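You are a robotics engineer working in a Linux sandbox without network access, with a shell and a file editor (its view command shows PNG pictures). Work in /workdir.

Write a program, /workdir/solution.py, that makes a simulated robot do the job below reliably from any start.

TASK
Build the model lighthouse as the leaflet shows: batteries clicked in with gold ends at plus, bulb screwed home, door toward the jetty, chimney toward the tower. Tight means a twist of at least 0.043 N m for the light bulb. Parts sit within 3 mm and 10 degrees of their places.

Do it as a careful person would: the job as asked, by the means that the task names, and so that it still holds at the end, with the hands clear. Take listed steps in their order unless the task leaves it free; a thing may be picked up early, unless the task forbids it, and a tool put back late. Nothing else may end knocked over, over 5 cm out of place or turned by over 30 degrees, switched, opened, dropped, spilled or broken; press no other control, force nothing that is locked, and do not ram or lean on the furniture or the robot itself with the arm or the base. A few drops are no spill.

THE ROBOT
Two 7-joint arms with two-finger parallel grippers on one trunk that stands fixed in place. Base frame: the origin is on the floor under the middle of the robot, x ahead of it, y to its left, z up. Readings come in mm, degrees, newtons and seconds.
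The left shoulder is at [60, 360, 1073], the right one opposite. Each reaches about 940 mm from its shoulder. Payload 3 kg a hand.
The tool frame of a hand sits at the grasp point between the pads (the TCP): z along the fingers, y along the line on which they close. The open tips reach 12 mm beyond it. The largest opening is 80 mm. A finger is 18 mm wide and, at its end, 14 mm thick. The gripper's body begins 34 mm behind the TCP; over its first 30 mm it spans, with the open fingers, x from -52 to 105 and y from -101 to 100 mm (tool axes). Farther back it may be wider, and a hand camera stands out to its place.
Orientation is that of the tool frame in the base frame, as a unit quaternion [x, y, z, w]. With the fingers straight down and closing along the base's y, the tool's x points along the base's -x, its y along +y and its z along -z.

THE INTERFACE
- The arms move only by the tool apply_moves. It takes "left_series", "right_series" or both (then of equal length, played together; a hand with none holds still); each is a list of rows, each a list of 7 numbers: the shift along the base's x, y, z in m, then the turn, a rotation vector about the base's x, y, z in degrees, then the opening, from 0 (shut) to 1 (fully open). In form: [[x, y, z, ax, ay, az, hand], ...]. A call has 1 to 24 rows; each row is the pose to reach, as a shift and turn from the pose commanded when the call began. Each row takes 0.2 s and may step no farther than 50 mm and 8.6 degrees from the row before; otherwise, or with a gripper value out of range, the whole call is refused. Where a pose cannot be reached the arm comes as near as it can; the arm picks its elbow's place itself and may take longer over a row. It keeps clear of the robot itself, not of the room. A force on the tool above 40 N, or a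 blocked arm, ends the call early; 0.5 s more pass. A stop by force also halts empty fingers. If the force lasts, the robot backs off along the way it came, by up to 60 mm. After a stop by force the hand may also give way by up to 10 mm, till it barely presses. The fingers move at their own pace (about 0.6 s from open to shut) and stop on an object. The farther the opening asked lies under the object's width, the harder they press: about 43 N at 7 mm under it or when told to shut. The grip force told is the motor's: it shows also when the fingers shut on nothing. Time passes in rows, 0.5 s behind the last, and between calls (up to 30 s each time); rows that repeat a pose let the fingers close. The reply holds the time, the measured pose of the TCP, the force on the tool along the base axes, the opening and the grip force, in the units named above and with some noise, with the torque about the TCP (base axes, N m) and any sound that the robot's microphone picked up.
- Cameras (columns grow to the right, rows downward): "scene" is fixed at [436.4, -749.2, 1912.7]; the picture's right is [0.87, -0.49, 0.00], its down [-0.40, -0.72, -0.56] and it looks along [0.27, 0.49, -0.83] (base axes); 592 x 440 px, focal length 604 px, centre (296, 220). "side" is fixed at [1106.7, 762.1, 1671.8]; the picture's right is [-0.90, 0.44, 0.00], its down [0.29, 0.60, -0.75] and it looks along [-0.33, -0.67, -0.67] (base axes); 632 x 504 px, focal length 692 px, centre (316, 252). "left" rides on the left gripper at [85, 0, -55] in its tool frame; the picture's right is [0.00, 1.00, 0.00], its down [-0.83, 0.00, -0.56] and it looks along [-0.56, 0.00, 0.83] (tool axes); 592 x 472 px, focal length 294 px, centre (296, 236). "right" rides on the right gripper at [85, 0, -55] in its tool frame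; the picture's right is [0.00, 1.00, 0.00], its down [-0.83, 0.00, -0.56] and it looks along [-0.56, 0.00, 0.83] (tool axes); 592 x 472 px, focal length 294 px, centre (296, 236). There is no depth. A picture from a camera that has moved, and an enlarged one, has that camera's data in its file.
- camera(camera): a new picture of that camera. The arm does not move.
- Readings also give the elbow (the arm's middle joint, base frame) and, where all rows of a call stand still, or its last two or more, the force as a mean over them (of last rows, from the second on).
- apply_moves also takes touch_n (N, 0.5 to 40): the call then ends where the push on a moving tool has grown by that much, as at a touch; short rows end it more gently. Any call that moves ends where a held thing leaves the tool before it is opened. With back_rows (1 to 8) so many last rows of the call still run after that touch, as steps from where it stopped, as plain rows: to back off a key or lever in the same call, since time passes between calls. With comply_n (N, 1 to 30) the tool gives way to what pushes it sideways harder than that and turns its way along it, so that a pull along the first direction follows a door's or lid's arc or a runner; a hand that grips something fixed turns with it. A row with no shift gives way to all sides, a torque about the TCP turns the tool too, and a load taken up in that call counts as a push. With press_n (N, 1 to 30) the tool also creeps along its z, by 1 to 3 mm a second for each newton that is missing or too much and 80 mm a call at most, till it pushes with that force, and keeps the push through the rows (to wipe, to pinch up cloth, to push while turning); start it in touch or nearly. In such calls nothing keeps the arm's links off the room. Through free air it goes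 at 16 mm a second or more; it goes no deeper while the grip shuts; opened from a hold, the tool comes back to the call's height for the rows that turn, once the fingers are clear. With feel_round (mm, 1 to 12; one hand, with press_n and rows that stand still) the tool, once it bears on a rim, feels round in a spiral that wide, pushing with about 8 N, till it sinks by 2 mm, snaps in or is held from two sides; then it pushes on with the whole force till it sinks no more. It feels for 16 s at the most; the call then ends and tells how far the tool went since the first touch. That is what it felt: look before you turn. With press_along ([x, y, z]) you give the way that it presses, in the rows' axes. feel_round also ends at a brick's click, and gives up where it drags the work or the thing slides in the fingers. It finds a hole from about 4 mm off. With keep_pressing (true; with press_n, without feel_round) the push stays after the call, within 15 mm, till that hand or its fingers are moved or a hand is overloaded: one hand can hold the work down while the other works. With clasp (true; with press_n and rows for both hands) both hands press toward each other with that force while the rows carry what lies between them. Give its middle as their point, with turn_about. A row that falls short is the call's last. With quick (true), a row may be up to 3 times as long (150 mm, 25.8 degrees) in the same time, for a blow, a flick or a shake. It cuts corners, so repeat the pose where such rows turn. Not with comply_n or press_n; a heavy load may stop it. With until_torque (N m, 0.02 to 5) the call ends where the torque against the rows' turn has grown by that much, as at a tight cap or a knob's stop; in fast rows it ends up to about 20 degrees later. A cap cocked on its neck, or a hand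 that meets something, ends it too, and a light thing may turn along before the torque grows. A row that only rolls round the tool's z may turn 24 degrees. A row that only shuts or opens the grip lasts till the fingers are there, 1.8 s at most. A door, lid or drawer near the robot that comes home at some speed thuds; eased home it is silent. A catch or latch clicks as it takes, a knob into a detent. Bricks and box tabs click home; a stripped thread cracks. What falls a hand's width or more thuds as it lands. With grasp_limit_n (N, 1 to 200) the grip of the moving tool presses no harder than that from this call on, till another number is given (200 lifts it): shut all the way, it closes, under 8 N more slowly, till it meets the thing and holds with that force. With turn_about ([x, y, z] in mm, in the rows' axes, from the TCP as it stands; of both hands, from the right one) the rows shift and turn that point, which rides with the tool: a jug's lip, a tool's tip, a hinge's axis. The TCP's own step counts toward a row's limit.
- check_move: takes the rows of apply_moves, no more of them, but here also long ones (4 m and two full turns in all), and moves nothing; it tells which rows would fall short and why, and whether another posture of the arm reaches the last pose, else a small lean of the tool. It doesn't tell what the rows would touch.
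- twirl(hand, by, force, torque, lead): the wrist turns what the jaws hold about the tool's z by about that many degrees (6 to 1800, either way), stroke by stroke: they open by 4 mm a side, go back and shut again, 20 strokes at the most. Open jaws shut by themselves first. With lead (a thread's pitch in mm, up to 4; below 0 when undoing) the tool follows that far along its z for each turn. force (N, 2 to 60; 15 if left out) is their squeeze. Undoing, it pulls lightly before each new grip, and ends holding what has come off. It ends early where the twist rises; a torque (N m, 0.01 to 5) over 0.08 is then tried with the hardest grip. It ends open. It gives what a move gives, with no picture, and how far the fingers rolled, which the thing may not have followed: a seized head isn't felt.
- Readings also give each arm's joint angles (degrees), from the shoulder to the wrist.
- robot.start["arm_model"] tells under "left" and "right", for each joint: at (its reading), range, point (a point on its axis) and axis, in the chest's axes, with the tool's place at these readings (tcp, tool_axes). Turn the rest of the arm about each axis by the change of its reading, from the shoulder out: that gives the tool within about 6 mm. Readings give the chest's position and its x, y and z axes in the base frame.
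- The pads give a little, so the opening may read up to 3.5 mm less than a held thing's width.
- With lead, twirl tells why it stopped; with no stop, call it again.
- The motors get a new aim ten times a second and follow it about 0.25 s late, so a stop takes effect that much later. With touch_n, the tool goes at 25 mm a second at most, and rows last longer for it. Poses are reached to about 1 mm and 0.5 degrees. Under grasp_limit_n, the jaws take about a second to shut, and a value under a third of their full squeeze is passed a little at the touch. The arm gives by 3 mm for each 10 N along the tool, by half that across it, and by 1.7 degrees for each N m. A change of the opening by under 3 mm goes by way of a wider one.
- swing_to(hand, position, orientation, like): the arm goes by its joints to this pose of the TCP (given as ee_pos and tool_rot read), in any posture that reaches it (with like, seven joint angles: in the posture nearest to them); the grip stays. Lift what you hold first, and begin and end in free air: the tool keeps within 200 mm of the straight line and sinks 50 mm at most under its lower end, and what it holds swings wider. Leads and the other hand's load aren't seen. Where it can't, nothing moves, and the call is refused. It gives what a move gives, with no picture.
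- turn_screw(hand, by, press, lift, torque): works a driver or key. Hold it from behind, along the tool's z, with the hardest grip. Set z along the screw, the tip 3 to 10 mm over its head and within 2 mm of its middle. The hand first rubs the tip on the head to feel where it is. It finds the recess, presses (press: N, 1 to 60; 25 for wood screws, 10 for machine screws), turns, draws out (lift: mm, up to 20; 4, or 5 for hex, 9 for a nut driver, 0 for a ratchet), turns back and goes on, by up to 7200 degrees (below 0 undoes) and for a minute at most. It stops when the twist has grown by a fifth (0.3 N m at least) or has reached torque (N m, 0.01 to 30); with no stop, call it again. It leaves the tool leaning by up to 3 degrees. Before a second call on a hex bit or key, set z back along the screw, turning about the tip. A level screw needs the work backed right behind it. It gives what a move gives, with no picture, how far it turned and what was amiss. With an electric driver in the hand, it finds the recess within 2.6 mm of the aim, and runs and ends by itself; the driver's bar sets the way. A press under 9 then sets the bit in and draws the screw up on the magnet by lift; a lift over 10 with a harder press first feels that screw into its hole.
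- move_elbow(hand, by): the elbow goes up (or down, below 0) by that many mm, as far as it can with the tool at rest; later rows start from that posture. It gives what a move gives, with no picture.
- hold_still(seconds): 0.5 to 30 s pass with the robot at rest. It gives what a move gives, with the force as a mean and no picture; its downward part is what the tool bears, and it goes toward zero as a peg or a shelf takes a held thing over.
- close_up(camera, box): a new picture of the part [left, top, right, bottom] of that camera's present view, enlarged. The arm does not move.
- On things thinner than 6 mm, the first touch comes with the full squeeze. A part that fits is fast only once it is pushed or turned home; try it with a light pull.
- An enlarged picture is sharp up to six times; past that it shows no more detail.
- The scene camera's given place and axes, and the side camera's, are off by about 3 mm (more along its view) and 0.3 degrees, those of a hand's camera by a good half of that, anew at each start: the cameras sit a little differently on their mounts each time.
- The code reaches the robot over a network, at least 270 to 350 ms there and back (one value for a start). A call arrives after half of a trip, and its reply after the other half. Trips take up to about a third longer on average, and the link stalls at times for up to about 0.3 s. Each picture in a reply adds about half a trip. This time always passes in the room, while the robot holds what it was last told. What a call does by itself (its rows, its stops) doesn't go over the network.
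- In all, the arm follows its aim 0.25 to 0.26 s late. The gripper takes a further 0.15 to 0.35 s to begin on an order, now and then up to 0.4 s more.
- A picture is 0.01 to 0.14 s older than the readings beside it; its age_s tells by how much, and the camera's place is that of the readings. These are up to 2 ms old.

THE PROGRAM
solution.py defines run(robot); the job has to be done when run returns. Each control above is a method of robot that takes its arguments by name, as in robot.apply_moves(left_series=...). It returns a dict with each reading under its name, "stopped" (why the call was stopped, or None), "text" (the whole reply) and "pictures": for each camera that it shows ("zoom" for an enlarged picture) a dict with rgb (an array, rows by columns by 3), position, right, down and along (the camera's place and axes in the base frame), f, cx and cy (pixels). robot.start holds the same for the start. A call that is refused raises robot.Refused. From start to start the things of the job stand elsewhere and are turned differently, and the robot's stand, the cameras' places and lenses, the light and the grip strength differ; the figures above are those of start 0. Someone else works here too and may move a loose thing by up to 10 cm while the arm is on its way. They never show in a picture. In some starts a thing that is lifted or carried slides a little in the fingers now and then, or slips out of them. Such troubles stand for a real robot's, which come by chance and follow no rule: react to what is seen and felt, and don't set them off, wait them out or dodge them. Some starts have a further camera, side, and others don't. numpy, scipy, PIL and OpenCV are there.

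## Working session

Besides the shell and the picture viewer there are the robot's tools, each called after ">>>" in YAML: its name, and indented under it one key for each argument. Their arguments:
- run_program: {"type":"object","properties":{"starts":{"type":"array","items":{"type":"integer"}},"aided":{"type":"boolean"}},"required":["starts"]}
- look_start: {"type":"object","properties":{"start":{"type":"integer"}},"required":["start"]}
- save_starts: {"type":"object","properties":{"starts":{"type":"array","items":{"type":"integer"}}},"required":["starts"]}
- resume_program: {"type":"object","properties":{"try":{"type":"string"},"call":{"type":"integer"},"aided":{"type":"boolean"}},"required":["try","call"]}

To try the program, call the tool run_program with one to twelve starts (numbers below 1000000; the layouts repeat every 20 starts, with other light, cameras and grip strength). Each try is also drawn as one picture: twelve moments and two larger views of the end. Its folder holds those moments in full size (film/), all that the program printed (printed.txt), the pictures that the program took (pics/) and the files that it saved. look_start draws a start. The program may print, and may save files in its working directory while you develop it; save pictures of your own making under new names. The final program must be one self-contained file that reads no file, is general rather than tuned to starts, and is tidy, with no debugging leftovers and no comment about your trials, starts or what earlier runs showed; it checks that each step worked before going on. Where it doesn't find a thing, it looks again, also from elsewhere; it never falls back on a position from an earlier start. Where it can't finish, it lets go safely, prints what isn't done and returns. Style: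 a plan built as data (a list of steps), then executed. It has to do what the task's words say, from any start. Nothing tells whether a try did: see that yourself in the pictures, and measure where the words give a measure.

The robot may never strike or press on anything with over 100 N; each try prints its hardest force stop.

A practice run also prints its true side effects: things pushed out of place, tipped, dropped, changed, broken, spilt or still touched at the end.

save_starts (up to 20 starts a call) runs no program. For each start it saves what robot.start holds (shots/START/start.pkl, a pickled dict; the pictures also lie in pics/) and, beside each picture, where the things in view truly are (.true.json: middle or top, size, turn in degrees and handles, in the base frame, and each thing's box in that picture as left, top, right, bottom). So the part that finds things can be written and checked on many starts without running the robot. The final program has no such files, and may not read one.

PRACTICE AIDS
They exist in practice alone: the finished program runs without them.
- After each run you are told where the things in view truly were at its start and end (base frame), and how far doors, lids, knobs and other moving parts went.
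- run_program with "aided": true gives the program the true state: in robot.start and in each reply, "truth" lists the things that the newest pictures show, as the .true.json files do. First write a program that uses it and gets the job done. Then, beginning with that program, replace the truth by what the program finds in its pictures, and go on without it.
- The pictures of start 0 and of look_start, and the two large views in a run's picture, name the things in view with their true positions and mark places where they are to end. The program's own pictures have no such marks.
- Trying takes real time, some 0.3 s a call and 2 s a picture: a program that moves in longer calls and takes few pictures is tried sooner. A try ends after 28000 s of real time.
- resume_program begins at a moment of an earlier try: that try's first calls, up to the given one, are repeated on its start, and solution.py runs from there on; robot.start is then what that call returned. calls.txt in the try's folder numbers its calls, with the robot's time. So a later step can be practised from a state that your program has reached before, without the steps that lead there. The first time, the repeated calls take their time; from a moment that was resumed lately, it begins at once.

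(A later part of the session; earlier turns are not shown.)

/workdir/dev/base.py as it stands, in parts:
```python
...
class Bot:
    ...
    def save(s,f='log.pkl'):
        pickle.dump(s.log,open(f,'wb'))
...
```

>>> run_program:
  starts: [8000,8101,8203,8304,8405,8508,8610,8713,8814,8915]
  aided: false

```text
start 8000: the program ran to its end; ended at 1142 s after 450 calls; force stops 0; side effects: none; picture: runs/045_start8000/film.png
truly, at the start (base frame, mm): cottage middle [845.0, -290.0, 764.0], turned -90.0 degrees; cottage roof middle [755.0, -292.0, 768.0], turned -90.0 degrees; chimney middle [687.0, -355.0, 761.0], turned -90.0 degrees; jetty middle [683.0, -280.0, 754.0], turned -90.0 degrees; widest tower drum middle [850.0, 95.0, 760.0], turned -90.0 degrees; wide tower drum middle [760.0, 30.0, 760.0], turned -90.0 degrees; middling tower drum middle [825.0, 170.0, 760.0], turned -90.0 degrees; narrow tower drum middle [760.0, 108.0, 760.0], turned -90.0 degrees; narrowest tower drum middle [747.0, 175.0, 760.0], turned -90.0 degrees; gallery middle [850.0, 8.0, 755.0], turned -90.0 degrees; lantern middle [840.0, -390.0, 765.0], turned -90.0 degrees; lantern dome middle [765.0, -392.0, 766.0], turned -90.0 degrees; battery middle [690.0, 130.0, 756.0], turned -90.0 degrees; battery middle [690.0, 40.0, 756.0], turned -90.0 degrees; light bulb middle [695.0, -415.0, 766.0], turned -90.0 degrees; orange t-shirt middle [717.0, 315.0, 765.0]
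truly, at the end (base frame, mm): cottage middle [759.0, -163.0, 788.0], turned -91.0 degrees; cottage roof middle [760.0, -163.0, 818.0], turned -91.0 degrees; chimney middle [760.0, -145.0, 841.0], turned -90.0 degrees; jetty middle [690.0, -154.0, 763.0], turned -91.0 degrees; widest tower drum middle [761.0, -69.0, 784.0], turned -81.0 degrees; wide tower drum middle [760.0, -69.0, 808.0], turned -81.0 degrees; middling tower drum middle [760.0, -68.0, 832.0], turned -141.0 degrees; narrow tower drum middle [761.0, -68.0, 856.0], turned -171.0 degrees; narrowest tower drum middle [761.0, -68.0, 879.0], turned 159.0 degrees; gallery middle [761.0, -69.0, 899.0], turned -88.0 degrees; lantern middle [760.0, -68.0, 916.0], turned -20.0 degrees; lantern dome middle [760.0, -68.0, 945.0], turned 10.0 degrees; battery middle [771.0, -163.0, 782.0], turned -91.0 degrees; battery middle [747.0, -163.0, 782.0], turned -91.0 degrees; light bulb middle [761.0, -69.0, 909.0], turned 39.0 degrees; teal t-shirt middle [698.0, -555.0, 762.0]
The lighthouse is built.

start 8101: the program ran to its end; ended at 1239 s after 495 calls; force stops 0; side effects: none; picture: runs/045_start8101/film.png
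truly, at the start (base frame, mm): cottage middle [845.0, -290.0, 764.0], turned -90.0 degrees; cottage roof middle [755.0, -292.0, 768.0], turned -90.0 degrees; chimney middle [687.0, -355.0, 761.0], turned -90.0 degrees; jetty middle [683.0, -280.0, 754.0], turned -90.0 degrees; widest tower drum middle [850.0, 95.0, 760.0], turned -90.0 degrees; wide tower drum middle [760.0, 30.0, 760.0], turned -90.0 degrees; middling tower drum middle [825.0, 170.0, 760.0], turned -90.0 degrees; narrow tower drum middle [760.0, 108.0, 760.0], turned -90.0 degrees; narrowest tower drum middle [747.0, 175.0, 760.0], turned -90.0 degrees; gallery middle [850.0, 8.0, 755.0], turned -90.0 degrees; lantern middle [840.0, -390.0, 765.0], turned -90.0 degrees; lantern dome middle [765.0, -392.0, 766.0], turned -90.0 degrees; battery middle [690.0, 130.0, 756.0], turned -90.0 degrees; battery middle [690.0, 40.0, 756.0], turned -90.0 degrees; light bulb middle [695.0, -415.0, 766.0], turned -90.0 degrees; teal t-shirt middle [698.0, -555.0, 762.0]
truly, at the end (base frame, mm): cottage middle [759.0, -163.0, 788.0], turned -91.0 degrees; cottage roof middle [759.0, -162.0, 818.0], turned -91.0 degrees; chimney middle [759.0, -144.0, 841.0], turned -91.0 degrees; jetty middle [690.0, -154.0, 763.0], turned -91.0 degrees; widest tower drum middle [760.0, -69.0, 784.0], turned -70.0 degrees; wide tower drum middle [760.0, -69.0, 808.0], turned -81.0 degrees; middling tower drum middle [760.0, -68.0, 832.0], turned -141.0 degrees; narrow tower drum middle [761.0, -68.0, 856.0], turned -160.0 degrees; narrowest tower drum middle [761.0, -68.0, 879.0], turned 158.0 degrees; gallery middle [761.0, -68.0, 899.0], turned -78.0 degrees; lantern middle [760.0, -68.0, 916.0], turned -19.0 degrees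; lantern dome middle [760.0, -68.0, 945.0], turned 10.0 degrees; battery middle [771.0, -163.0, 782.0], turned -91.0 degrees; battery middle [747.0, -162.0, 782.0], turned -91.0 degrees; light bulb middle [761.0, -68.0, 909.0], turned 42.0 degrees; teal t-shirt middle [698.0, -555.0, 762.0]
chimney, attempt 1: it isn't where it should be
The lighthouse is built.

start 8203: the program ran to its end; ended at 1236 s after 502 calls; force stops 0; side effects: none; picture: runs/045_start8203/film.png
truly, at the start (base frame, mm): cottage middle [845.0, -290.0, 764.0], turned -90.0 degrees; cottage roof middle [755.0, -292.0, 768.0], turned -90.0 degrees; chimney middle [687.0, -355.0, 761.0], turned -90.0 degrees; jetty middle [683.0, -280.0, 754.0], turned -90.0 degrees; widest tower drum middle [850.0, 95.0, 760.0], turned -90.0 degrees; wide tower drum middle [760.0, 30.0, 760.0], turned -90.0 degrees; middling tower drum middle [825.0, 170.0, 760.0], turned -90.0 degrees; narrow tower drum middle [760.0, 108.0, 760.0], turned -90.0 degrees; narrowest tower drum middle [747.0, 175.0, 760.0], turned -90.0 degrees; gallery middle [850.0, 8.0, 755.0], turned -90.0 degrees; lantern middle [840.0, -390.0, 765.0], turned -90.0 degrees; lantern dome middle [765.0, -392.0, 766.0], turned -90.0 degrees; battery middle [690.0, 130.0, 756.0], turned -90.0 degrees; battery middle [690.0, 40.0, 756.0], turned -90.0 degrees; light bulb middle [695.0, -415.0, 766.0], turned -90.0 degrees; orange t-shirt middle [717.0, 315.0, 765.0]
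truly, at the end (base frame, mm): cottage middle [760.0, -162.0, 788.0], turned -91.0 degrees; cottage roof middle [760.0, -163.0, 818.0], turned -90.0 degrees; chimney middle [760.0, -145.0, 841.0], turned -90.0 degrees; jetty middle [691.0, -155.0, 763.0], turned -90.0 degrees; widest tower drum middle [761.0, -69.0, 784.0], turned -80.0 degrees; wide tower drum middle [761.0, -69.0, 808.0], turned -70.0 degrees; middling tower drum middle [760.0, -69.0, 832.0], turned -140.0 degrees; narrow tower drum middle [760.0, -69.0, 856.0], turned -162.0 degrees; narrowest tower drum middle [761.0, -69.0, 879.0], turned 159.0 degrees; gallery middle [761.0, -68.0, 899.0], turned -104.0 degrees; lantern middle [760.0, -68.0, 916.0], turned -20.0 degrees; lantern dome middle [759.0, -68.0, 945.0], turned 10.0 degrees; battery middle [772.0, -163.0, 782.0], turned -90.0 degrees; battery middle [748.0, -163.0, 782.0], turned -90.0 degrees; light bulb middle [760.0, -69.0, 909.0], turned 40.0 degrees; teal t-shirt middle [698.0, -555.0, 762.0]
gallery, attempt 1: the left arm stopped: stopped in row 17 (left hand): the held thing left the tool; the commanded pose is now the measured one
The lighthouse is built.

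start 8304: the program ran to its end; ended at 1212 s after 474 calls; force stops 0; side effects: none; picture: runs/045_start8304/film.png
truly, at the start (base frame, mm): cottage middle [845.0, -290.0, 764.0], turned -90.0 degrees; cottage roof middle [755.0, -292.0, 768.0], turned -90.0 degrees; chimney middle [687.0, -355.0, 761.0], turned -90.0 degrees; jetty middle [683.0, -280.0, 754.0], turned -90.0 degrees; widest tower drum middle [850.0, 95.0, 760.0], turned -90.0 degrees; wide tower drum middle [760.0, 30.0, 760.0], turned -90.0 degrees; middling tower drum middle [825.0, 170.0, 760.0], turned -90.0 degrees; narrow tower drum middle [760.0, 108.0, 760.0], turned -90.0 degrees; narrowest tower drum middle [747.0, 175.0, 760.0], turned -90.0 degrees; gallery middle [850.0, 8.0, 755.0], turned -90.0 degrees; lantern middle [840.0, -390.0, 765.0], turned -90.0 degrees; lantern dome middle [765.0, -392.0, 766.0], turned -90.0 degrees; battery middle [690.0, 130.0, 756.0], turned -90.0 degrees; battery middle [690.0, 40.0, 756.0], turned -90.0 degrees; light bulb middle [695.0, -415.0, 766.0], turned -90.0 degrees; orange t-shirt middle [717.0, 315.0, 765.0]
truly, at the end (base frame, mm): cottage middle [760.0, -162.0, 788.0], turned -90.0 degrees; cottage roof middle [760.0, -162.0, 818.0], turned -90.0 degrees; chimney middle [760.0, -144.0, 841.0], turned -90.0 degrees; jetty middle [691.0, -155.0, 763.0], turned -90.0 degrees; widest tower drum middle [760.0, -69.0, 784.0], turned -80.0 degrees; wide tower drum middle [760.0, -68.0, 808.0], turned -70.0 degrees; middling tower drum middle [761.0, -68.0, 832.0], turned -141.0 degrees; narrow tower drum middle [761.0, -68.0, 856.0], turned -171.0 degrees; narrowest tower drum middle [761.0, -68.0,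 879.0], turned 159.0 degrees; gallery middle [761.0, -68.0, 899.0], turned -69.0 degrees; lantern middle [760.0, -68.0, 916.0], turned -90.0 degrees; lantern dome middle [759.0, -67.0, 945.0], turned 10.0 degrees; battery middle [772.0, -162.0, 782.0], turned -91.0 degrees; battery middle [748.0, -162.0, 782.0], turned -91.0 degrees; light bulb middle [761.0, -68.0, 909.0], turned 43.0 degrees; teal t-shirt middle [698.0, -555.0, 762.0]
The lighthouse is built.

start 8405: the program ran to its end; ended at 1544 s after 567 calls; force stops 1, the hardest at 45 N; side effects: none; picture: runs/045_start8405/film.png
truly, at the start (base frame, mm): cottage middle [845.0, -290.0, 764.0], turned -90.0 degrees; cottage roof middle [755.0, -292.0, 768.0], turned -90.0 degrees; chimney middle [687.0, -355.0, 761.0], turned -90.0 degrees; jetty middle [683.0, -280.0, 754.0], turned -90.0 degrees; widest tower drum middle [850.0, 95.0, 760.0], turned -90.0 degrees; wide tower drum middle [760.0, 30.0, 760.0], turned -90.0 degrees; middling tower drum middle [825.0, 170.0, 760.0], turned -90.0 degrees; narrow tower drum middle [760.0, 108.0, 760.0], turned -90.0 degrees; narrowest tower drum middle [747.0, 175.0, 760.0], turned -90.0 degrees; gallery middle [850.0, 8.0, 755.0], turned -90.0 degrees; lantern middle [840.0, -390.0, 765.0], turned -90.0 degrees; lantern dome middle [765.0, -392.0, 766.0], turned -90.0 degrees; battery middle [690.0, 130.0, 756.0], turned -90.0 degrees; battery middle [690.0, 40.0, 756.0], turned -90.0 degrees; light bulb middle [695.0, -415.0, 766.0], turned -90.0 degrees; orange t-shirt middle [717.0, 315.0, 765.0]
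truly, at the end (base frame, mm): cottage middle [759.0, -163.0, 788.0], turned -90.0 degrees; cottage roof middle [759.0, -163.0, 818.0], turned -90.0 degrees; chimney middle [759.0, -145.0, 841.0], turned -90.0 degrees; jetty middle [690.0, -155.0, 763.0], turned -91.0 degrees; widest tower drum middle [760.0, -69.0, 784.0], turned -80.0 degrees; wide tower drum middle [760.0, -69.0, 808.0], turned 10.0 degrees; middling tower drum middle [760.0, -69.0, 832.0], turned -140.0 degrees; narrow tower drum middle [760.0, -69.0, 856.0], turned -170.0 degrees; narrowest tower drum middle [760.0, -69.0, 879.0], turned 160.0 degrees; gallery middle [760.0, -69.0, 899.0], turned -44.0 degrees; lantern middle [760.0, -68.0, 916.0], turned -90.0 degrees; lantern dome middle [760.0, -68.0, 945.0], turned 10.0 degrees; battery middle [771.0, -163.0, 782.0], turned -90.0 degrees; battery middle [747.0, -163.0, 782.0], turned -90.0 degrees; light bulb middle [760.0, -69.0, 909.0], turned 39.0 degrees; teal t-shirt middle [698.0, -555.0, 762.0]
battery, attempt 1: the right arm stopped: stopped in row 2 (right hand): the force on the tool passed its limit at 45 N (the readings are from after the stop); the commanded pose is now the measured one
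battery, attempt 2: the fingers met something on their way down
battery, attempt 3: the left arm stopped: stopped in row 11 (left hand): the held thing left the tool; the commanded pose is now the measured one
gallery, attempt 1: the left arm stopped: stopped in row 13 (left hand): the held thing left the tool; the commanded pose is now the measured one
The lighthouse is built.

start 8508: the program ran to its end; ended at 1171 s after 477 calls; force stops 0; side effects: none; picture: runs/045_start8508/film.png
truly, at the start (base frame, mm): cottage middle [845.0, -290.0, 764.0], turned -90.0 degrees; cottage roof middle [755.0, -292.0, 768.0], turned -90.0 degrees; chimney middle [687.0, -355.0, 761.0], turned -90.0 degrees; jetty middle [683.0, -280.0, 754.0], turned -90.0 degrees; widest tower drum middle [850.0, 95.0, 760.0], turned -90.0 degrees; wide tower drum middle [760.0, 30.0, 760.0], turned -90.0 degrees; middling tower drum middle [825.0, 170.0, 760.0], turned -90.0 degrees; narrow tower drum middle [760.0, 108.0, 760.0], turned -90.0 degrees; narrowest tower drum middle [747.0, 175.0, 760.0], turned -90.0 degrees; gallery middle [850.0, 8.0, 755.0], turned -90.0 degrees; lantern middle [840.0, -390.0, 765.0], turned -90.0 degrees; lantern dome middle [765.0, -392.0, 766.0], turned -90.0 degrees; battery middle [690.0, 130.0, 756.0], turned -90.0 degrees; battery middle [690.0, 40.0, 756.0], turned -90.0 degrees; light bulb middle [695.0, -415.0, 766.0], turned -90.0 degrees; orange t-shirt middle [717.0, 315.0, 765.0]
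truly, at the end (base frame, mm): cottage middle [760.0, -162.0, 788.0], turned -90.0 degrees; cottage roof middle [760.0, -162.0, 818.0], turned -90.0 degrees; chimney middle [760.0, -144.0, 841.0], turned -90.0 degrees; jetty middle [691.0, -155.0, 763.0], turned -90.0 degrees; widest tower drum middle [759.0, -68.0, 784.0], turned -80.0 degrees; wide tower drum middle [760.0, -68.0, 808.0], turned -80.0 degrees; middling tower drum middle [760.0, -68.0, 832.0], turned -140.0 degrees; narrow tower drum middle [760.0, -68.0, 856.0], turned -170.0 degrees; narrowest tower drum middle [760.0, -68.0, 879.0], turned 160.0 degrees; gallery middle [760.0, -69.0, 899.0], turned -74.0 degrees; lantern middle [760.0, -68.0, 916.0], turned -19.0 degrees; lantern dome middle [760.0, -68.0, 945.0], turned 10.0 degrees; battery middle [772.0, -162.0, 782.0], turned -91.0 degrees; battery middle [748.0, -162.0, 782.0], turned -90.0 degrees; light bulb middle [760.0, -68.0, 909.0], turned 46.0 degrees; teal t-shirt middle [698.0, -555.0, 762.0]
The lighthouse is built.

start 8610: the program ran to its end; ended at 1224 s after 500 calls; force stops 0; side effects: none; picture: runs/045_start8610/film.png
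truly, at the start (base frame, mm): cottage middle [845.0, -290.0, 764.0], turned -90.0 degrees; cottage roof middle [755.0, -292.0, 768.0], turned -90.0 degrees; chimney middle [687.0, -355.0, 761.0], turned -90.0 degrees; jetty middle [683.0, -280.0, 754.0], turned -90.0 degrees; widest tower drum middle [850.0, 95.0, 760.0], turned -90.0 degrees; wide tower drum middle [760.0, 30.0, 760.0], turned -90.0 degrees; middling tower drum middle [825.0, 170.0, 760.0], turned -90.0 degrees; narrow tower drum middle [760.0, 108.0, 760.0], turned -90.0 degrees; narrowest tower drum middle [747.0, 175.0, 760.0], turned -90.0 degrees; gallery middle [850.0, 8.0, 755.0], turned -90.0 degrees; lantern middle [840.0, -390.0, 765.0], turned -90.0 degrees; lantern dome middle [765.0, -392.0, 766.0], turned -90.0 degrees; battery middle [690.0, 130.0, 756.0], turned -90.0 degrees; battery middle [690.0, 40.0, 756.0], turned -90.0 degrees; light bulb middle [695.0, -415.0, 766.0], turned -90.0 degrees; orange t-shirt middle [717.0, 315.0, 765.0]
truly, at the end (base frame, mm): cottage middle [759.0, -163.0, 788.0], turned -90.0 degrees; cottage roof middle [759.0, -163.0, 818.0], turned -91.0 degrees; chimney middle [760.0, -146.0, 841.0], turned -91.0 degrees; jetty middle [691.0, -154.0, 763.0], turned -91.0 degrees; widest tower drum middle [760.0, -68.0, 784.0], turned -80.0 degrees; wide tower drum middle [760.0, -68.0, 808.0], turned -80.0 degrees; middling tower drum middle [760.0, -68.0, 832.0], turned -141.0 degrees; narrow tower drum middle [760.0, -68.0, 856.0], turned -171.0 degrees; narrowest tower drum middle [760.0, -69.0, 879.0], turned 159.0 degrees; gallery middle [760.0, -69.0, 899.0], turned -73.0 degrees; lantern middle [760.0, -69.0, 916.0], turned -19.0 degrees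; lantern dome middle [760.0, -68.0, 945.0], turned 10.0 degrees; battery middle [771.0, -163.0, 782.0], turned -92.0 degrees; battery middle [747.0, -162.0, 782.0], turned -90.0 degrees; light bulb middle [760.0, -68.0, 909.0], turned 42.0 degrees; teal t-shirt middle [698.0, -555.0, 762.0]
The lighthouse is built.

start 8713: the program ran to its end; ended at 1153 s after 451 calls; force stops 0; side effects: none; picture: runs/045_start8713/film.png
truly, at the start (base frame, mm): cottage middle [845.0, -290.0, 764.0], turned -90.0 degrees; cottage roof middle [755.0, -292.0, 768.0], turned -90.0 degrees; chimney middle [687.0, -355.0, 761.0], turned -90.0 degrees; jetty middle [683.0, -280.0, 754.0], turned -90.0 degrees; widest tower drum middle [850.0, 95.0, 760.0], turned -90.0 degrees; wide tower drum middle [760.0, 30.0, 760.0], turned -90.0 degrees; middling tower drum middle [825.0, 170.0, 760.0], turned -90.0 degrees; narrow tower drum middle [760.0, 108.0, 760.0], turned -90.0 degrees; narrowest tower drum middle [747.0, 175.0, 760.0], turned -90.0 degrees; gallery middle [850.0, 8.0, 755.0], turned -90.0 degrees; lantern middle [840.0, -390.0, 765.0], turned -90.0 degrees; lantern dome middle [765.0, -392.0, 766.0], turned -90.0 degrees; battery middle [690.0, 130.0, 756.0], turned -90.0 degrees; battery middle [690.0, 40.0, 756.0], turned -90.0 degrees; light bulb middle [695.0, -415.0, 766.0], turned -90.0 degrees; orange t-shirt middle [717.0, 315.0, 765.0]
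truly, at the end (base frame, mm): cottage middle [760.0, -163.0, 788.0], turned -91.0 degrees; cottage roof middle [760.0, -163.0, 818.0], turned -91.0 degrees; chimney middle [760.0, -145.0, 841.0], turned -91.0 degrees; jetty middle [691.0, -155.0, 763.0], turned -91.0 degrees; widest tower drum middle [761.0, -69.0, 784.0], turned -80.0 degrees; wide tower drum middle [761.0, -69.0, 808.0], turned -81.0 degrees; middling tower drum middle [761.0, -68.0, 832.0], turned -141.0 degrees; narrow tower drum middle [761.0, -68.0, 856.0], turned -160.0 degrees; narrowest tower drum middle [761.0, -68.0, 879.0], turned 170.0 degrees; gallery middle [760.0, -69.0, 899.0], turned -69.0 degrees; lantern middle [760.0, -69.0, 916.0], turned -90.0 degrees; lantern dome middle [760.0, -68.0, 945.0], turned 20.0 degrees; battery middle [772.0, -163.0, 782.0], turned -90.0 degrees; battery middle [748.0, -162.0, 782.0], turned -91.0 degrees; light bulb middle [761.0, -68.0, 909.0], turned 41.0 degrees; teal t-shirt middle [698.0, -555.0, 762.0]
The lighthouse is built.

start 8814: the program ran to its end; ended at 1246 s after 495 calls; force stops 0; side effects: none; picture: runs/045_start8814/film.png
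truly, at the start (base frame, mm): cottage middle [845.0, -290.0, 764.0], turned -90.0 degrees; cottage roof middle [755.0, -292.0, 768.0], turned -90.0 degrees; chimney middle [687.0, -355.0, 761.0], turned -90.0 degrees; jetty middle [683.0, -280.0, 754.0], turned -90.0 degrees; widest tower drum middle [850.0, 95.0, 760.0], turned -90.0 degrees; wide tower drum middle [760.0, 30.0, 760.0], turned -90.0 degrees; middling tower drum middle [825.0, 170.0, 760.0], turned -90.0 degrees; narrow tower drum middle [760.0, 108.0, 760.0], turned -90.0 degrees; narrowest tower drum middle [747.0, 175.0, 760.0], turned -90.0 degrees; gallery middle [850.0, 8.0, 755.0], turned -90.0 degrees; lantern middle [840.0, -390.0, 765.0], turned -90.0 degrees; lantern dome middle [765.0, -392.0, 766.0], turned -90.0 degrees; battery middle [690.0, 130.0, 756.0], turned -90.0 degrees; battery middle [690.0, 40.0, 756.0], turned -90.0 degrees; light bulb middle [695.0, -415.0, 766.0], turned -90.0 degrees; orange t-shirt middle [717.0, 315.0, 765.0]
truly, at the end (base frame, mm): cottage middle [760.0, -162.0, 788.0], turned -90.0 degrees; cottage roof middle [760.0, -162.0, 818.0], turned -90.0 degrees; chimney middle [759.0, -144.0, 841.0], turned -90.0 degrees; jetty middle [691.0, -156.0, 763.0], turned -90.0 degrees; widest tower drum middle [760.0, -69.0, 784.0], turned -80.0 degrees; wide tower drum middle [759.0, -68.0, 808.0], turned -70.0 degrees; middling tower drum middle [760.0, -69.0, 832.0], turned -142.0 degrees; narrow tower drum middle [760.0, -69.0, 856.0], turned -172.0 degrees; narrowest tower drum middle [760.0, -69.0, 879.0], turned 159.0 degrees; gallery middle [760.0, -68.0, 899.0], turned -71.0 degrees; lantern middle [760.0, -67.0, 916.0], turned -19.0 degrees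; lantern dome middle [759.0, -68.0, 945.0], turned 10.0 degrees; battery middle [748.0, -163.0, 782.0], turned -91.0 degrees; battery middle [772.0, -163.0, 782.0], turned -89.0 degrees; light bulb middle [760.0, -69.0, 909.0], turned 44.0 degrees; teal t-shirt middle [698.0, -555.0, 762.0]
The lighthouse is built.

start 8915: the program ran to its end; ended at 1264 s after 499 calls; force stops 0; side effects: none; picture: runs/045_start8915/film.png
truly, at the start (base frame, mm): cottage middle [845.0, -290.0, 764.0], turned -90.0 degrees; cottage roof middle [755.0, -292.0, 768.0], turned -90.0 degrees; chimney middle [687.0, -355.0, 761.0], turned -90.0 degrees; jetty middle [683.0, -280.0, 754.0], turned -90.0 degrees; widest tower drum middle [850.0, 95.0, 760.0], turned -90.0 degrees; wide tower drum middle [760.0, 30.0, 760.0], turned -90.0 degrees; middling tower drum middle [825.0, 170.0, 760.0], turned -90.0 degrees; narrow tower drum middle [760.0, 108.0, 760.0], turned -90.0 degrees; narrowest tower drum middle [747.0, 175.0, 760.0], turned -90.0 degrees; gallery middle [850.0, 8.0, 755.0], turned -90.0 degrees; lantern middle [840.0, -390.0, 765.0], turned -90.0 degrees; lantern dome middle [765.0, -392.0, 766.0], turned -90.0 degrees; battery middle [690.0, 130.0, 756.0], turned -90.0 degrees; battery middle [690.0, 40.0, 756.0], turned -90.0 degrees; light bulb middle [695.0, -415.0, 766.0], turned -90.0 degrees; orange t-shirt middle [717.0, 315.0, 765.0]
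truly, at the end (base frame, mm): cottage middle [760.0, -161.0, 788.0], turned -90.0 degrees; cottage roof middle [761.0, -162.0, 818.0], turned -90.0 degrees; chimney middle [761.0, -144.0, 841.0], turned -90.0 degrees; jetty middle [691.0, -154.0, 763.0], turned -90.0 degrees; widest tower drum middle [760.0, -68.0, 784.0], turned -79.0 degrees; wide tower drum middle [759.0, -68.0, 808.0], turned -79.0 degrees; middling tower drum middle [760.0, -68.0, 832.0], turned -140.0 degrees; narrow tower drum middle [760.0, -68.0, 856.0], turned -170.0 degrees; narrowest tower drum middle [760.0, -68.0, 879.0], turned 160.0 degrees; gallery middle [760.0, -68.0, 899.0], turned -51.0 degrees; lantern middle [760.0, -68.0, 916.0], turned -96.0 degrees; lantern dome middle [760.0, -67.0, 945.0], turned 10.0 degrees; battery middle [772.0, -162.0, 782.0], turned -90.0 degrees; battery middle [748.0, -162.0, 782.0], turned -90.0 degrees; light bulb middle [760.0, -68.0, 909.0], turned 40.0 degrees; teal t-shirt middle [698.0, -555.0, 762.0]
battery, attempt 1: the right arm stopped: stopped in row 18 (right hand): the held thing left the tool; the commanded pose is now the measured one
gallery, attempt 1: the left arm stopped: stopped in row 12 (left hand): the held thing left the tool; the commanded pose is now the measured one
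The lighthouse is built.
```

```bash
cd /workdir; ls runs/045_start8405 runs/045_start8405/film; cat runs/045_start8405/printed.txt; md5sum solution.py; cp solution.py backup/solution_run045.py; grep -n -E "stopped|force" runs/045_start8405/calls.txt | head -20
```

```text
runs/045_start8405:
calls.txt
film
film.png
pics
printed.txt
solution.py

runs/045_start8405/film:
00_0s.png
01_41s.png
02_101s.png
03_154s.png
04_221s.png
05_321s.png
06_519s.png
07_737s.png
08_913s.png
09_1073s.png
10_1354s.png
11_1544s.png
battery, attempt 1: the right arm stopped: stopped in row 2 (right hand): the force on the tool passed its limit at 45 N (the readings are from after the stop); the commanded pose is now the measured one
battery, attempt 2: the fingers met something on their way down
battery, attempt 3: the left arm stopped: stopped in row 11 (left hand): the held thing left the tool; the commanded pose is now the measured one
gallery, attempt 1: the left arm stopped: stopped in row 13 (left hand): the held thing left the tool; the commanded pose is now the measured one
The lighthouse is built.
98e5bb87bc8924561c925dcd4377c8cc  solution.py
```

View /workdir/runs/045_start8405/film.png

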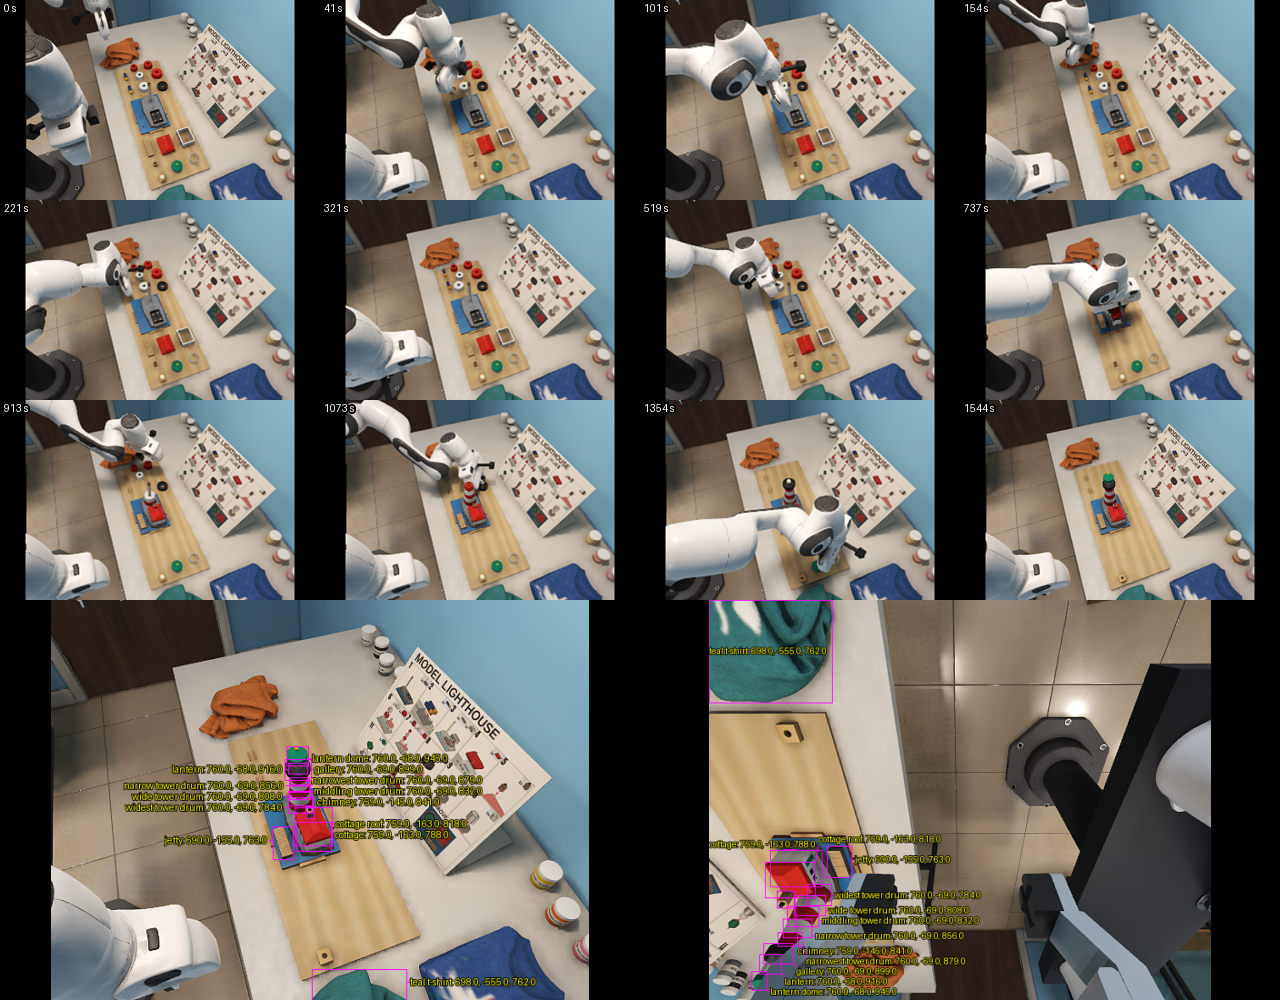

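```bash
cd /workdir; sed -n 1,130p runs/045_start8405/calls.txt | cut -c1-200; ls runs/045_start8405/pics | head -80 | tr '\n' ' '; cmp solution.py runs/045_start8405/solution.py && echo same
```

```text
1 3.9 s apply_moves
2 9.2 s apply_moves
3 11.2 s apply_moves
4 11.6 s camera
5 13.5 s close_up
6 19.3 s apply_moves
7 24.7 s apply_moves
8 26.8 s apply_moves
9 27.2 s close_up
10 29.9 s apply_moves
11 30.2 s close_up
12 35.4 s apply_moves
13 35.8 s close_up
14 41.0 s apply_moves
15 41.4 s close_up
16 45.7 s apply_moves
17 46.1 s close_up
18 51.7 s apply_moves
19 54.6 s apply_moves
20 56.4 s swing_to
21 61.4 s apply_moves
22 61.8 s close_up
23 64.6 s apply_moves
24 65.0 s close_up
25 70.1 s apply_moves
26 70.6 s close_up
27 75.7 s apply_moves
28 76.1 s close_up
29 80.4 s apply_moves
30 80.8 s close_up
31 94.9 s apply_moves
32 99.4 s apply_moves
33 99.8 s camera
34 100.6 s close_up
35 101.6 s close_up
36 103.3 s close_up
37 105.1 s close_up
38 106.2 s close_up
39 107.7 s close_up
40 110.1 s close_up
41 112.7 s close_up
42 113.9 s close_up
43 115.6 s close_up
44 116.7 s close_up
45 122.6 s close_up
46 128.8 s close_up
47 130.9 s close_up
48 136.7 s apply_moves
49 141.6 s apply_moves
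50 142.0 s camera
51 143.2 s close_up
52 144.6 s close_up
53 153.6 s apply_moves
54 156.4 s apply_moves
55 156.9 s close_up
56 159.6 s apply_moves
57 161.2 s apply_moves
58 162.7 s apply_moves
59 164.7 s apply_moves
60 165.1 s close_up
61 167.4 s apply_moves
62 170.1 s apply_moves
63 170.5 s close_up
64 173.9 s apply_moves
65 175.6 s apply_moves
66 177.8 s apply_moves
67 178.3 s close_up
68 187.7 s apply_moves
69 189.0 s apply_moves
70 190.6 s swing_to
71 196.4 s apply_moves
72 199.3 s apply_moves
73 199.8 s close_up
74 202.5 s apply_moves
75 204.0 s apply_moves
76 205.5 s apply_moves
77 207.0 s apply_moves
78 208.5 s apply_moves
79 210.0 s apply_moves
80 211.9 s apply_moves
81 212.4 s close_up
82 214.8 s apply_moves
83 217.6 s apply_moves
84 217.9 s close_up
85 221.2 s apply_moves
86 222.9 s apply_moves
87 225.3 s apply_moves
88 225.8 s close_up
89 233.5 s apply_moves
90 233.9 s close_up
91 236.3 s apply_moves
92 237.8 s apply_moves
93 239.3 s apply_moves
94 240.9 s apply_moves
95 242.1 s apply_moves
96 244.2 s apply_moves
97 248.0 s apply_moves
98 248.4 s close_up
99 250.9 s apply_moves
100 252.4 s apply_moves
101 253.9 s apply_moves
102 255.4 s apply_moves
103 257.2 s apply_moves
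104 257.6 s close_up
105 260.4 s apply_moves
106 265.4 s apply_moves
107 265.8 s camera
108 266.6 s close_up
109 267.8 s close_up
110 269.3 s close_up
111 271.2 s close_up
112 272.6 s close_up
113 275.3 s close_up
114 277.3 s close_up
115 278.7 s close_up
116 284.7 s close_up
117 290.6 s close_up
118 292.8 s close_up
119 294.7 s close_up
120 296.4 s close_up
121 303.5 s apply_moves
122 305.6 s apply_moves
123 306.0 s close_up
124 313.3 s apply_moves
125 313.6 s close_up
126 320.6 s apply_moves
127 322.7 s apply_moves
128 324.3 s swing_to
129 329.2 s apply_moves
130 329.7 s camera
000_left.json 000_left.png 000_right.json 000_right.png 000_scene.json 000_scene.png 000_side.json 000_side.png 005_right.json 005_right.png 006_zoom.json 006_zoom.png 012_zoom.json 012_zoom.png 015_zoom.json 015_zoom.png 018_zoom.json 018_zoom.png 021_zoom.json 021_zoom.png 023_zoom.json 023_zoom.png 031_zoom.json 031_zoom.png 033_zoom.json 033_zoom.png 036_zoom.json 036_zoom.png 039_zoom.json 039_zoom.png 041_zoom.json 041_zoom.png 046_right.json 046_right.png 047_zoom.json 047_zoom.png 049_zoom.json 049_zoom.png 050_zoom.json 050_zoom.png 051_zoom.json 051_zoom.png 052_zoom.json 052_zoom.png 054_zoom.json 054_zoom.png 055_zoom.json 055_zoom.png 056_zoom.json 056_zoom.png 058_zoom.json 058_zoom.png 059_zoom.json 059_zoom.png 060_zoom.json 060_zoom.png 061_zoom.json 061_zoom.png 063_zoom.json 063_zoom.png 064_zoom.json 064_zoom.png 069_left.json 069_left.png 070_zoom.json 070_zoom.png 071_zoom.json 071_zoom.png 075_zoom.json 075_zoom.png 081_zoom.json 081_zoom.png 084_zoom.json 084_zoom.png 089_zoom.json 089_zoom.png 097_zoom.json 097_zoom.png 106_zoom.json 106_zoom.png same
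```

```bash
cd /workdir; grep -n "def screw_in" -A48 solution.py; for s in 8000 8101 8203 8304 8405 8508 8610 8713 8814 8915; do echo $s $(grep -c twirl runs/045_start$s/calls.txt); done; grep twirl runs/045_start8508/calls.txt | cut -c1-300
```

```text
1728:    def screw_in(self, step, part):
1729-        """Turns the bulb, gripped along its axis, until two tries in a row find it tight.
1730-
1731-        The fingers sink with the thread. They are raised between tries, since rubbing on the
1732-        gallery would feel like tightness.
1733-        """
1734-        if self.held and (norm(self.held.hold[:2, 3]) > 2.5 or tilt_of(self.held.hold) < 173):
1735-            self.let_go()
1736-            self.look(self.seating.arm, part, part.pose, SEATED)
1737-        if not self.held:
1738-            part.pose = frame((*self.seat(step)[:2, 3], part.pose[2, 3]))
1739-            planner = self.planner(part)
1740-            self.seating = planner.search(planner.grasps(plain_holds), [], self.seat(step), 0)
1741-            if not self.seating:
1742-                raise Trouble("no hand can grip it from above")
1743-            self.grip(self.seating)
1744-        arm, self.held = self.seating.arm, None
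1745-        part.pose, was_tight = self.seat(step), False
1746-        clear = self.seat(step)[2, 3] + self.seating.grip.low + 15
1747-        for _ in range(8):
1748-            tight = arm.twirl(by=600, force=10, torque=0.075, lead=1.8)
1749-            if tight and was_tight:
1750-                arm.lift(HOVER - 15)
1751-                return
1752-            was_tight = tight
1753-            arm.lift(clear - arm.pose[2, 3])
1754-        raise Trouble("it doesn't get tight")
1755-
1756-    def return_to_seat(self):
1757-        grasp = self.seating
1758-        self.travel(grasp.arm, grasp.tool(grasp.place, grasp.rise + HOVER))
1759-
1760-    def find_again(self, step, attempt):
1761-        """Looks for the step's part: in its seat if it got that far, else all over the table."""
1762-        if self.seating and self.missing(step.kind):
1763-            self.return_to_seat()
1764-            guess = raised(self.seat(step), 3)
1765-            view = self.close_up(self.seating.arm, step.kind, guess)
1766-            fits = [refine_widely(view, step.kind, guess, SEATED)]
1767-            pose, quality = best_of(view, step.kind, fits)
1768-            if quality >= SURE:
1769-                self.confirm(Part(step.kind, pose), view)
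1770-        seated = any(self.is_in(step, part.pose, UNFASTENED) for part in self.site.loose(step.kind))
1771-        if self.missing(step.kind) or attempt % 3 == 0 and not seated:
1772-            self.survey(step.kind)
1773-        if not self.site.loose(step.kind):
1774-            raise Trouble("it is nowhere to be seen")
1775-
1776-    def try_step(self, step):
8000 3
8101 3
8203 3
8304 3
8405 3
8508 3
8610 3
8713 3
8814 3
8915 3
388 926.7 s twirl
390 975.0 s twirl
392 989.1 s twirl
```

```bash
cd /workdir; python3 - <<'E'
from PIL import Image, ImageDraw
import glob,os
fs=sorted(glob.glob('runs/045_start8405/pics/*.png'))
sel=[f for f in fs if 68<=int(os.path.basename(f)[:3])<=165][:20]
W=Image.new('RGB',(5*300,4*260))
for i,f in enumerate(sel):
    im=Image.open(f).convert('RGB'); im.thumbnail((300,260)); ImageDraw.Draw(im).text((3,3),os.path.basename(f),fill='yellow'); W.paste(im,((i%5)*300,(i//5)*260))
W.save('view_8405_stop.png')
W=Image.new('RGB',(5*300,2*340))
for i,s in enumerate([8000,8101,8203,8304,8405,8508,8610,8713,8814,8915]):
    f=sorted(glob.glob(f'runs/045_start{s}/film/11_*.png'))[0]
    im=Image.open(f).convert('RGB'); w,h=im.size
    im=im.crop((int(w*.25),int(h*.15),int(w*.75),int(h*.9))).resize((300,340)); ImageDraw.Draw(im).text((3,3),str(s),fill='yellow'); W.paste(im,((i%5)*300,(i//5)*340))
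W.save('view_045_ends.png')
E
```

```text
(no output)
```

View /workdir/view_8405_stop.png

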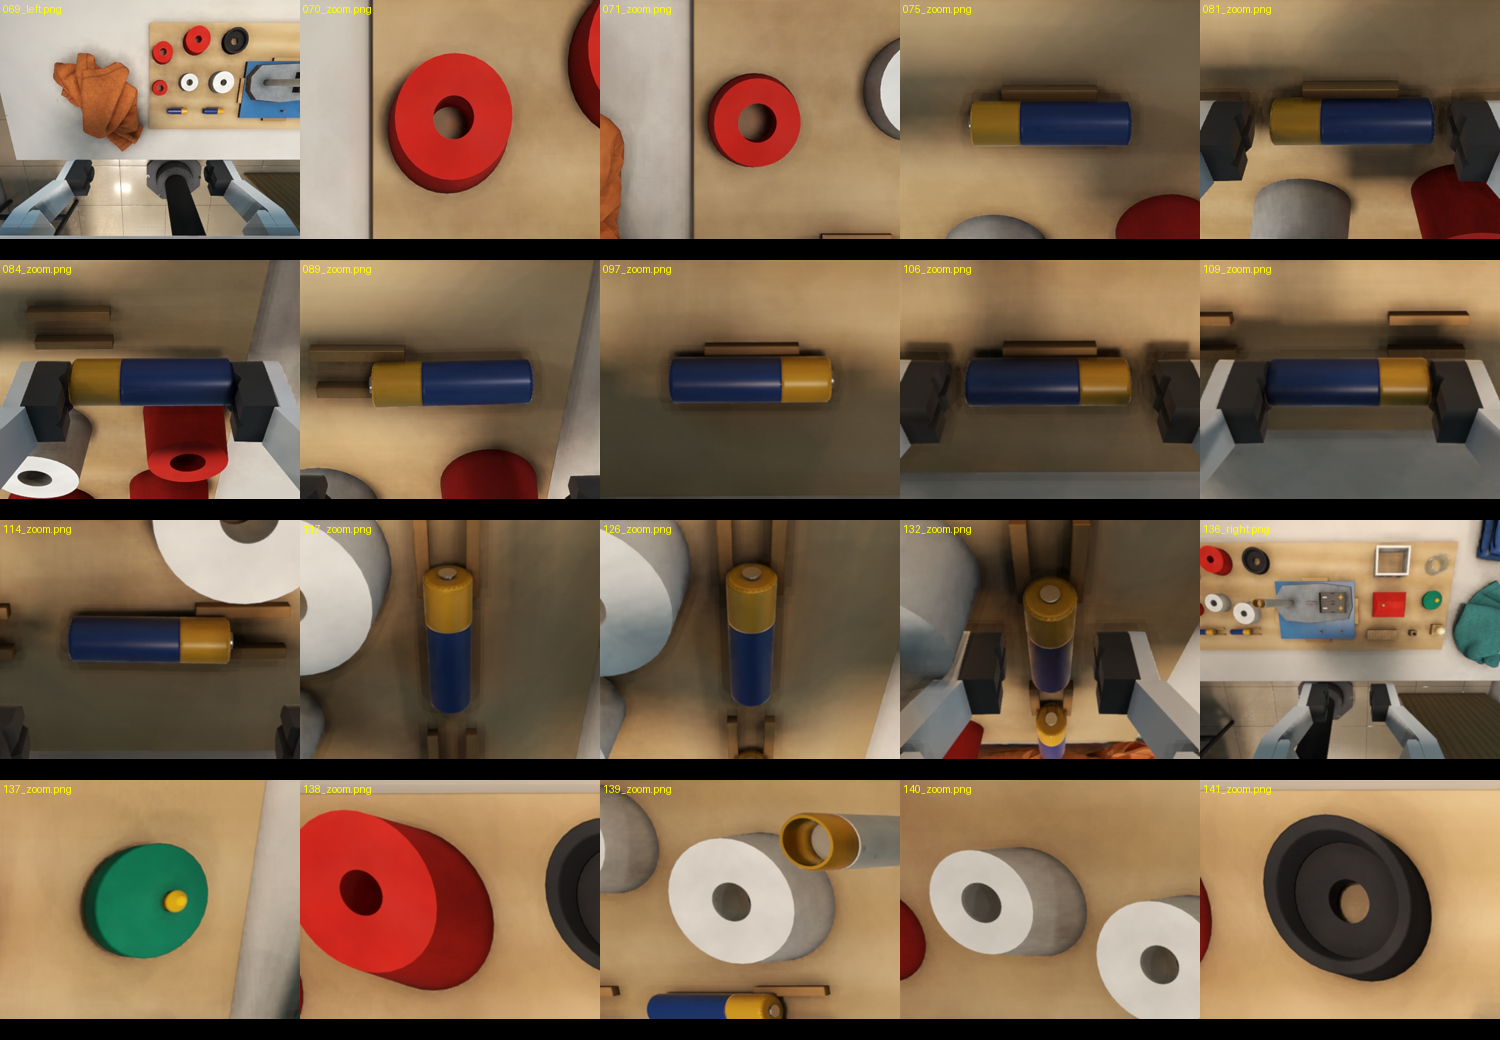

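View /workdir/view_045_ends.png

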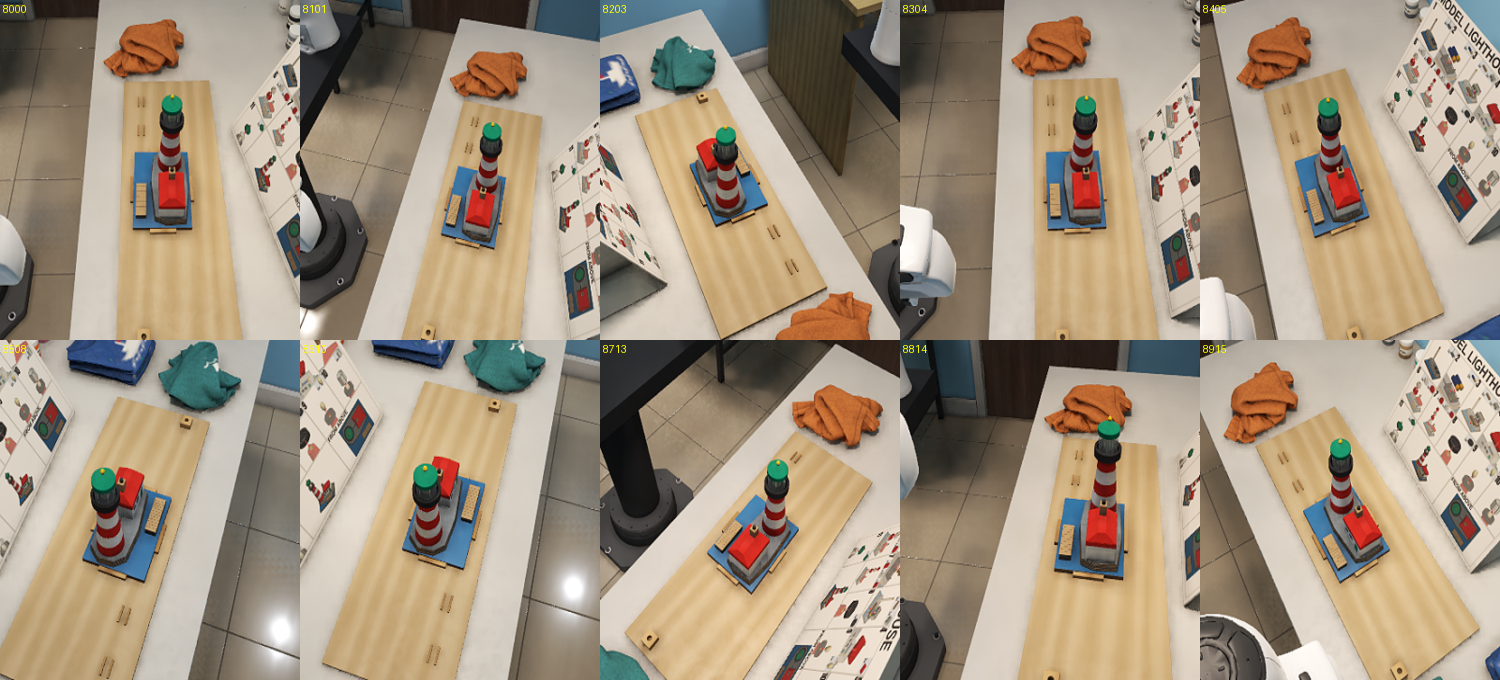

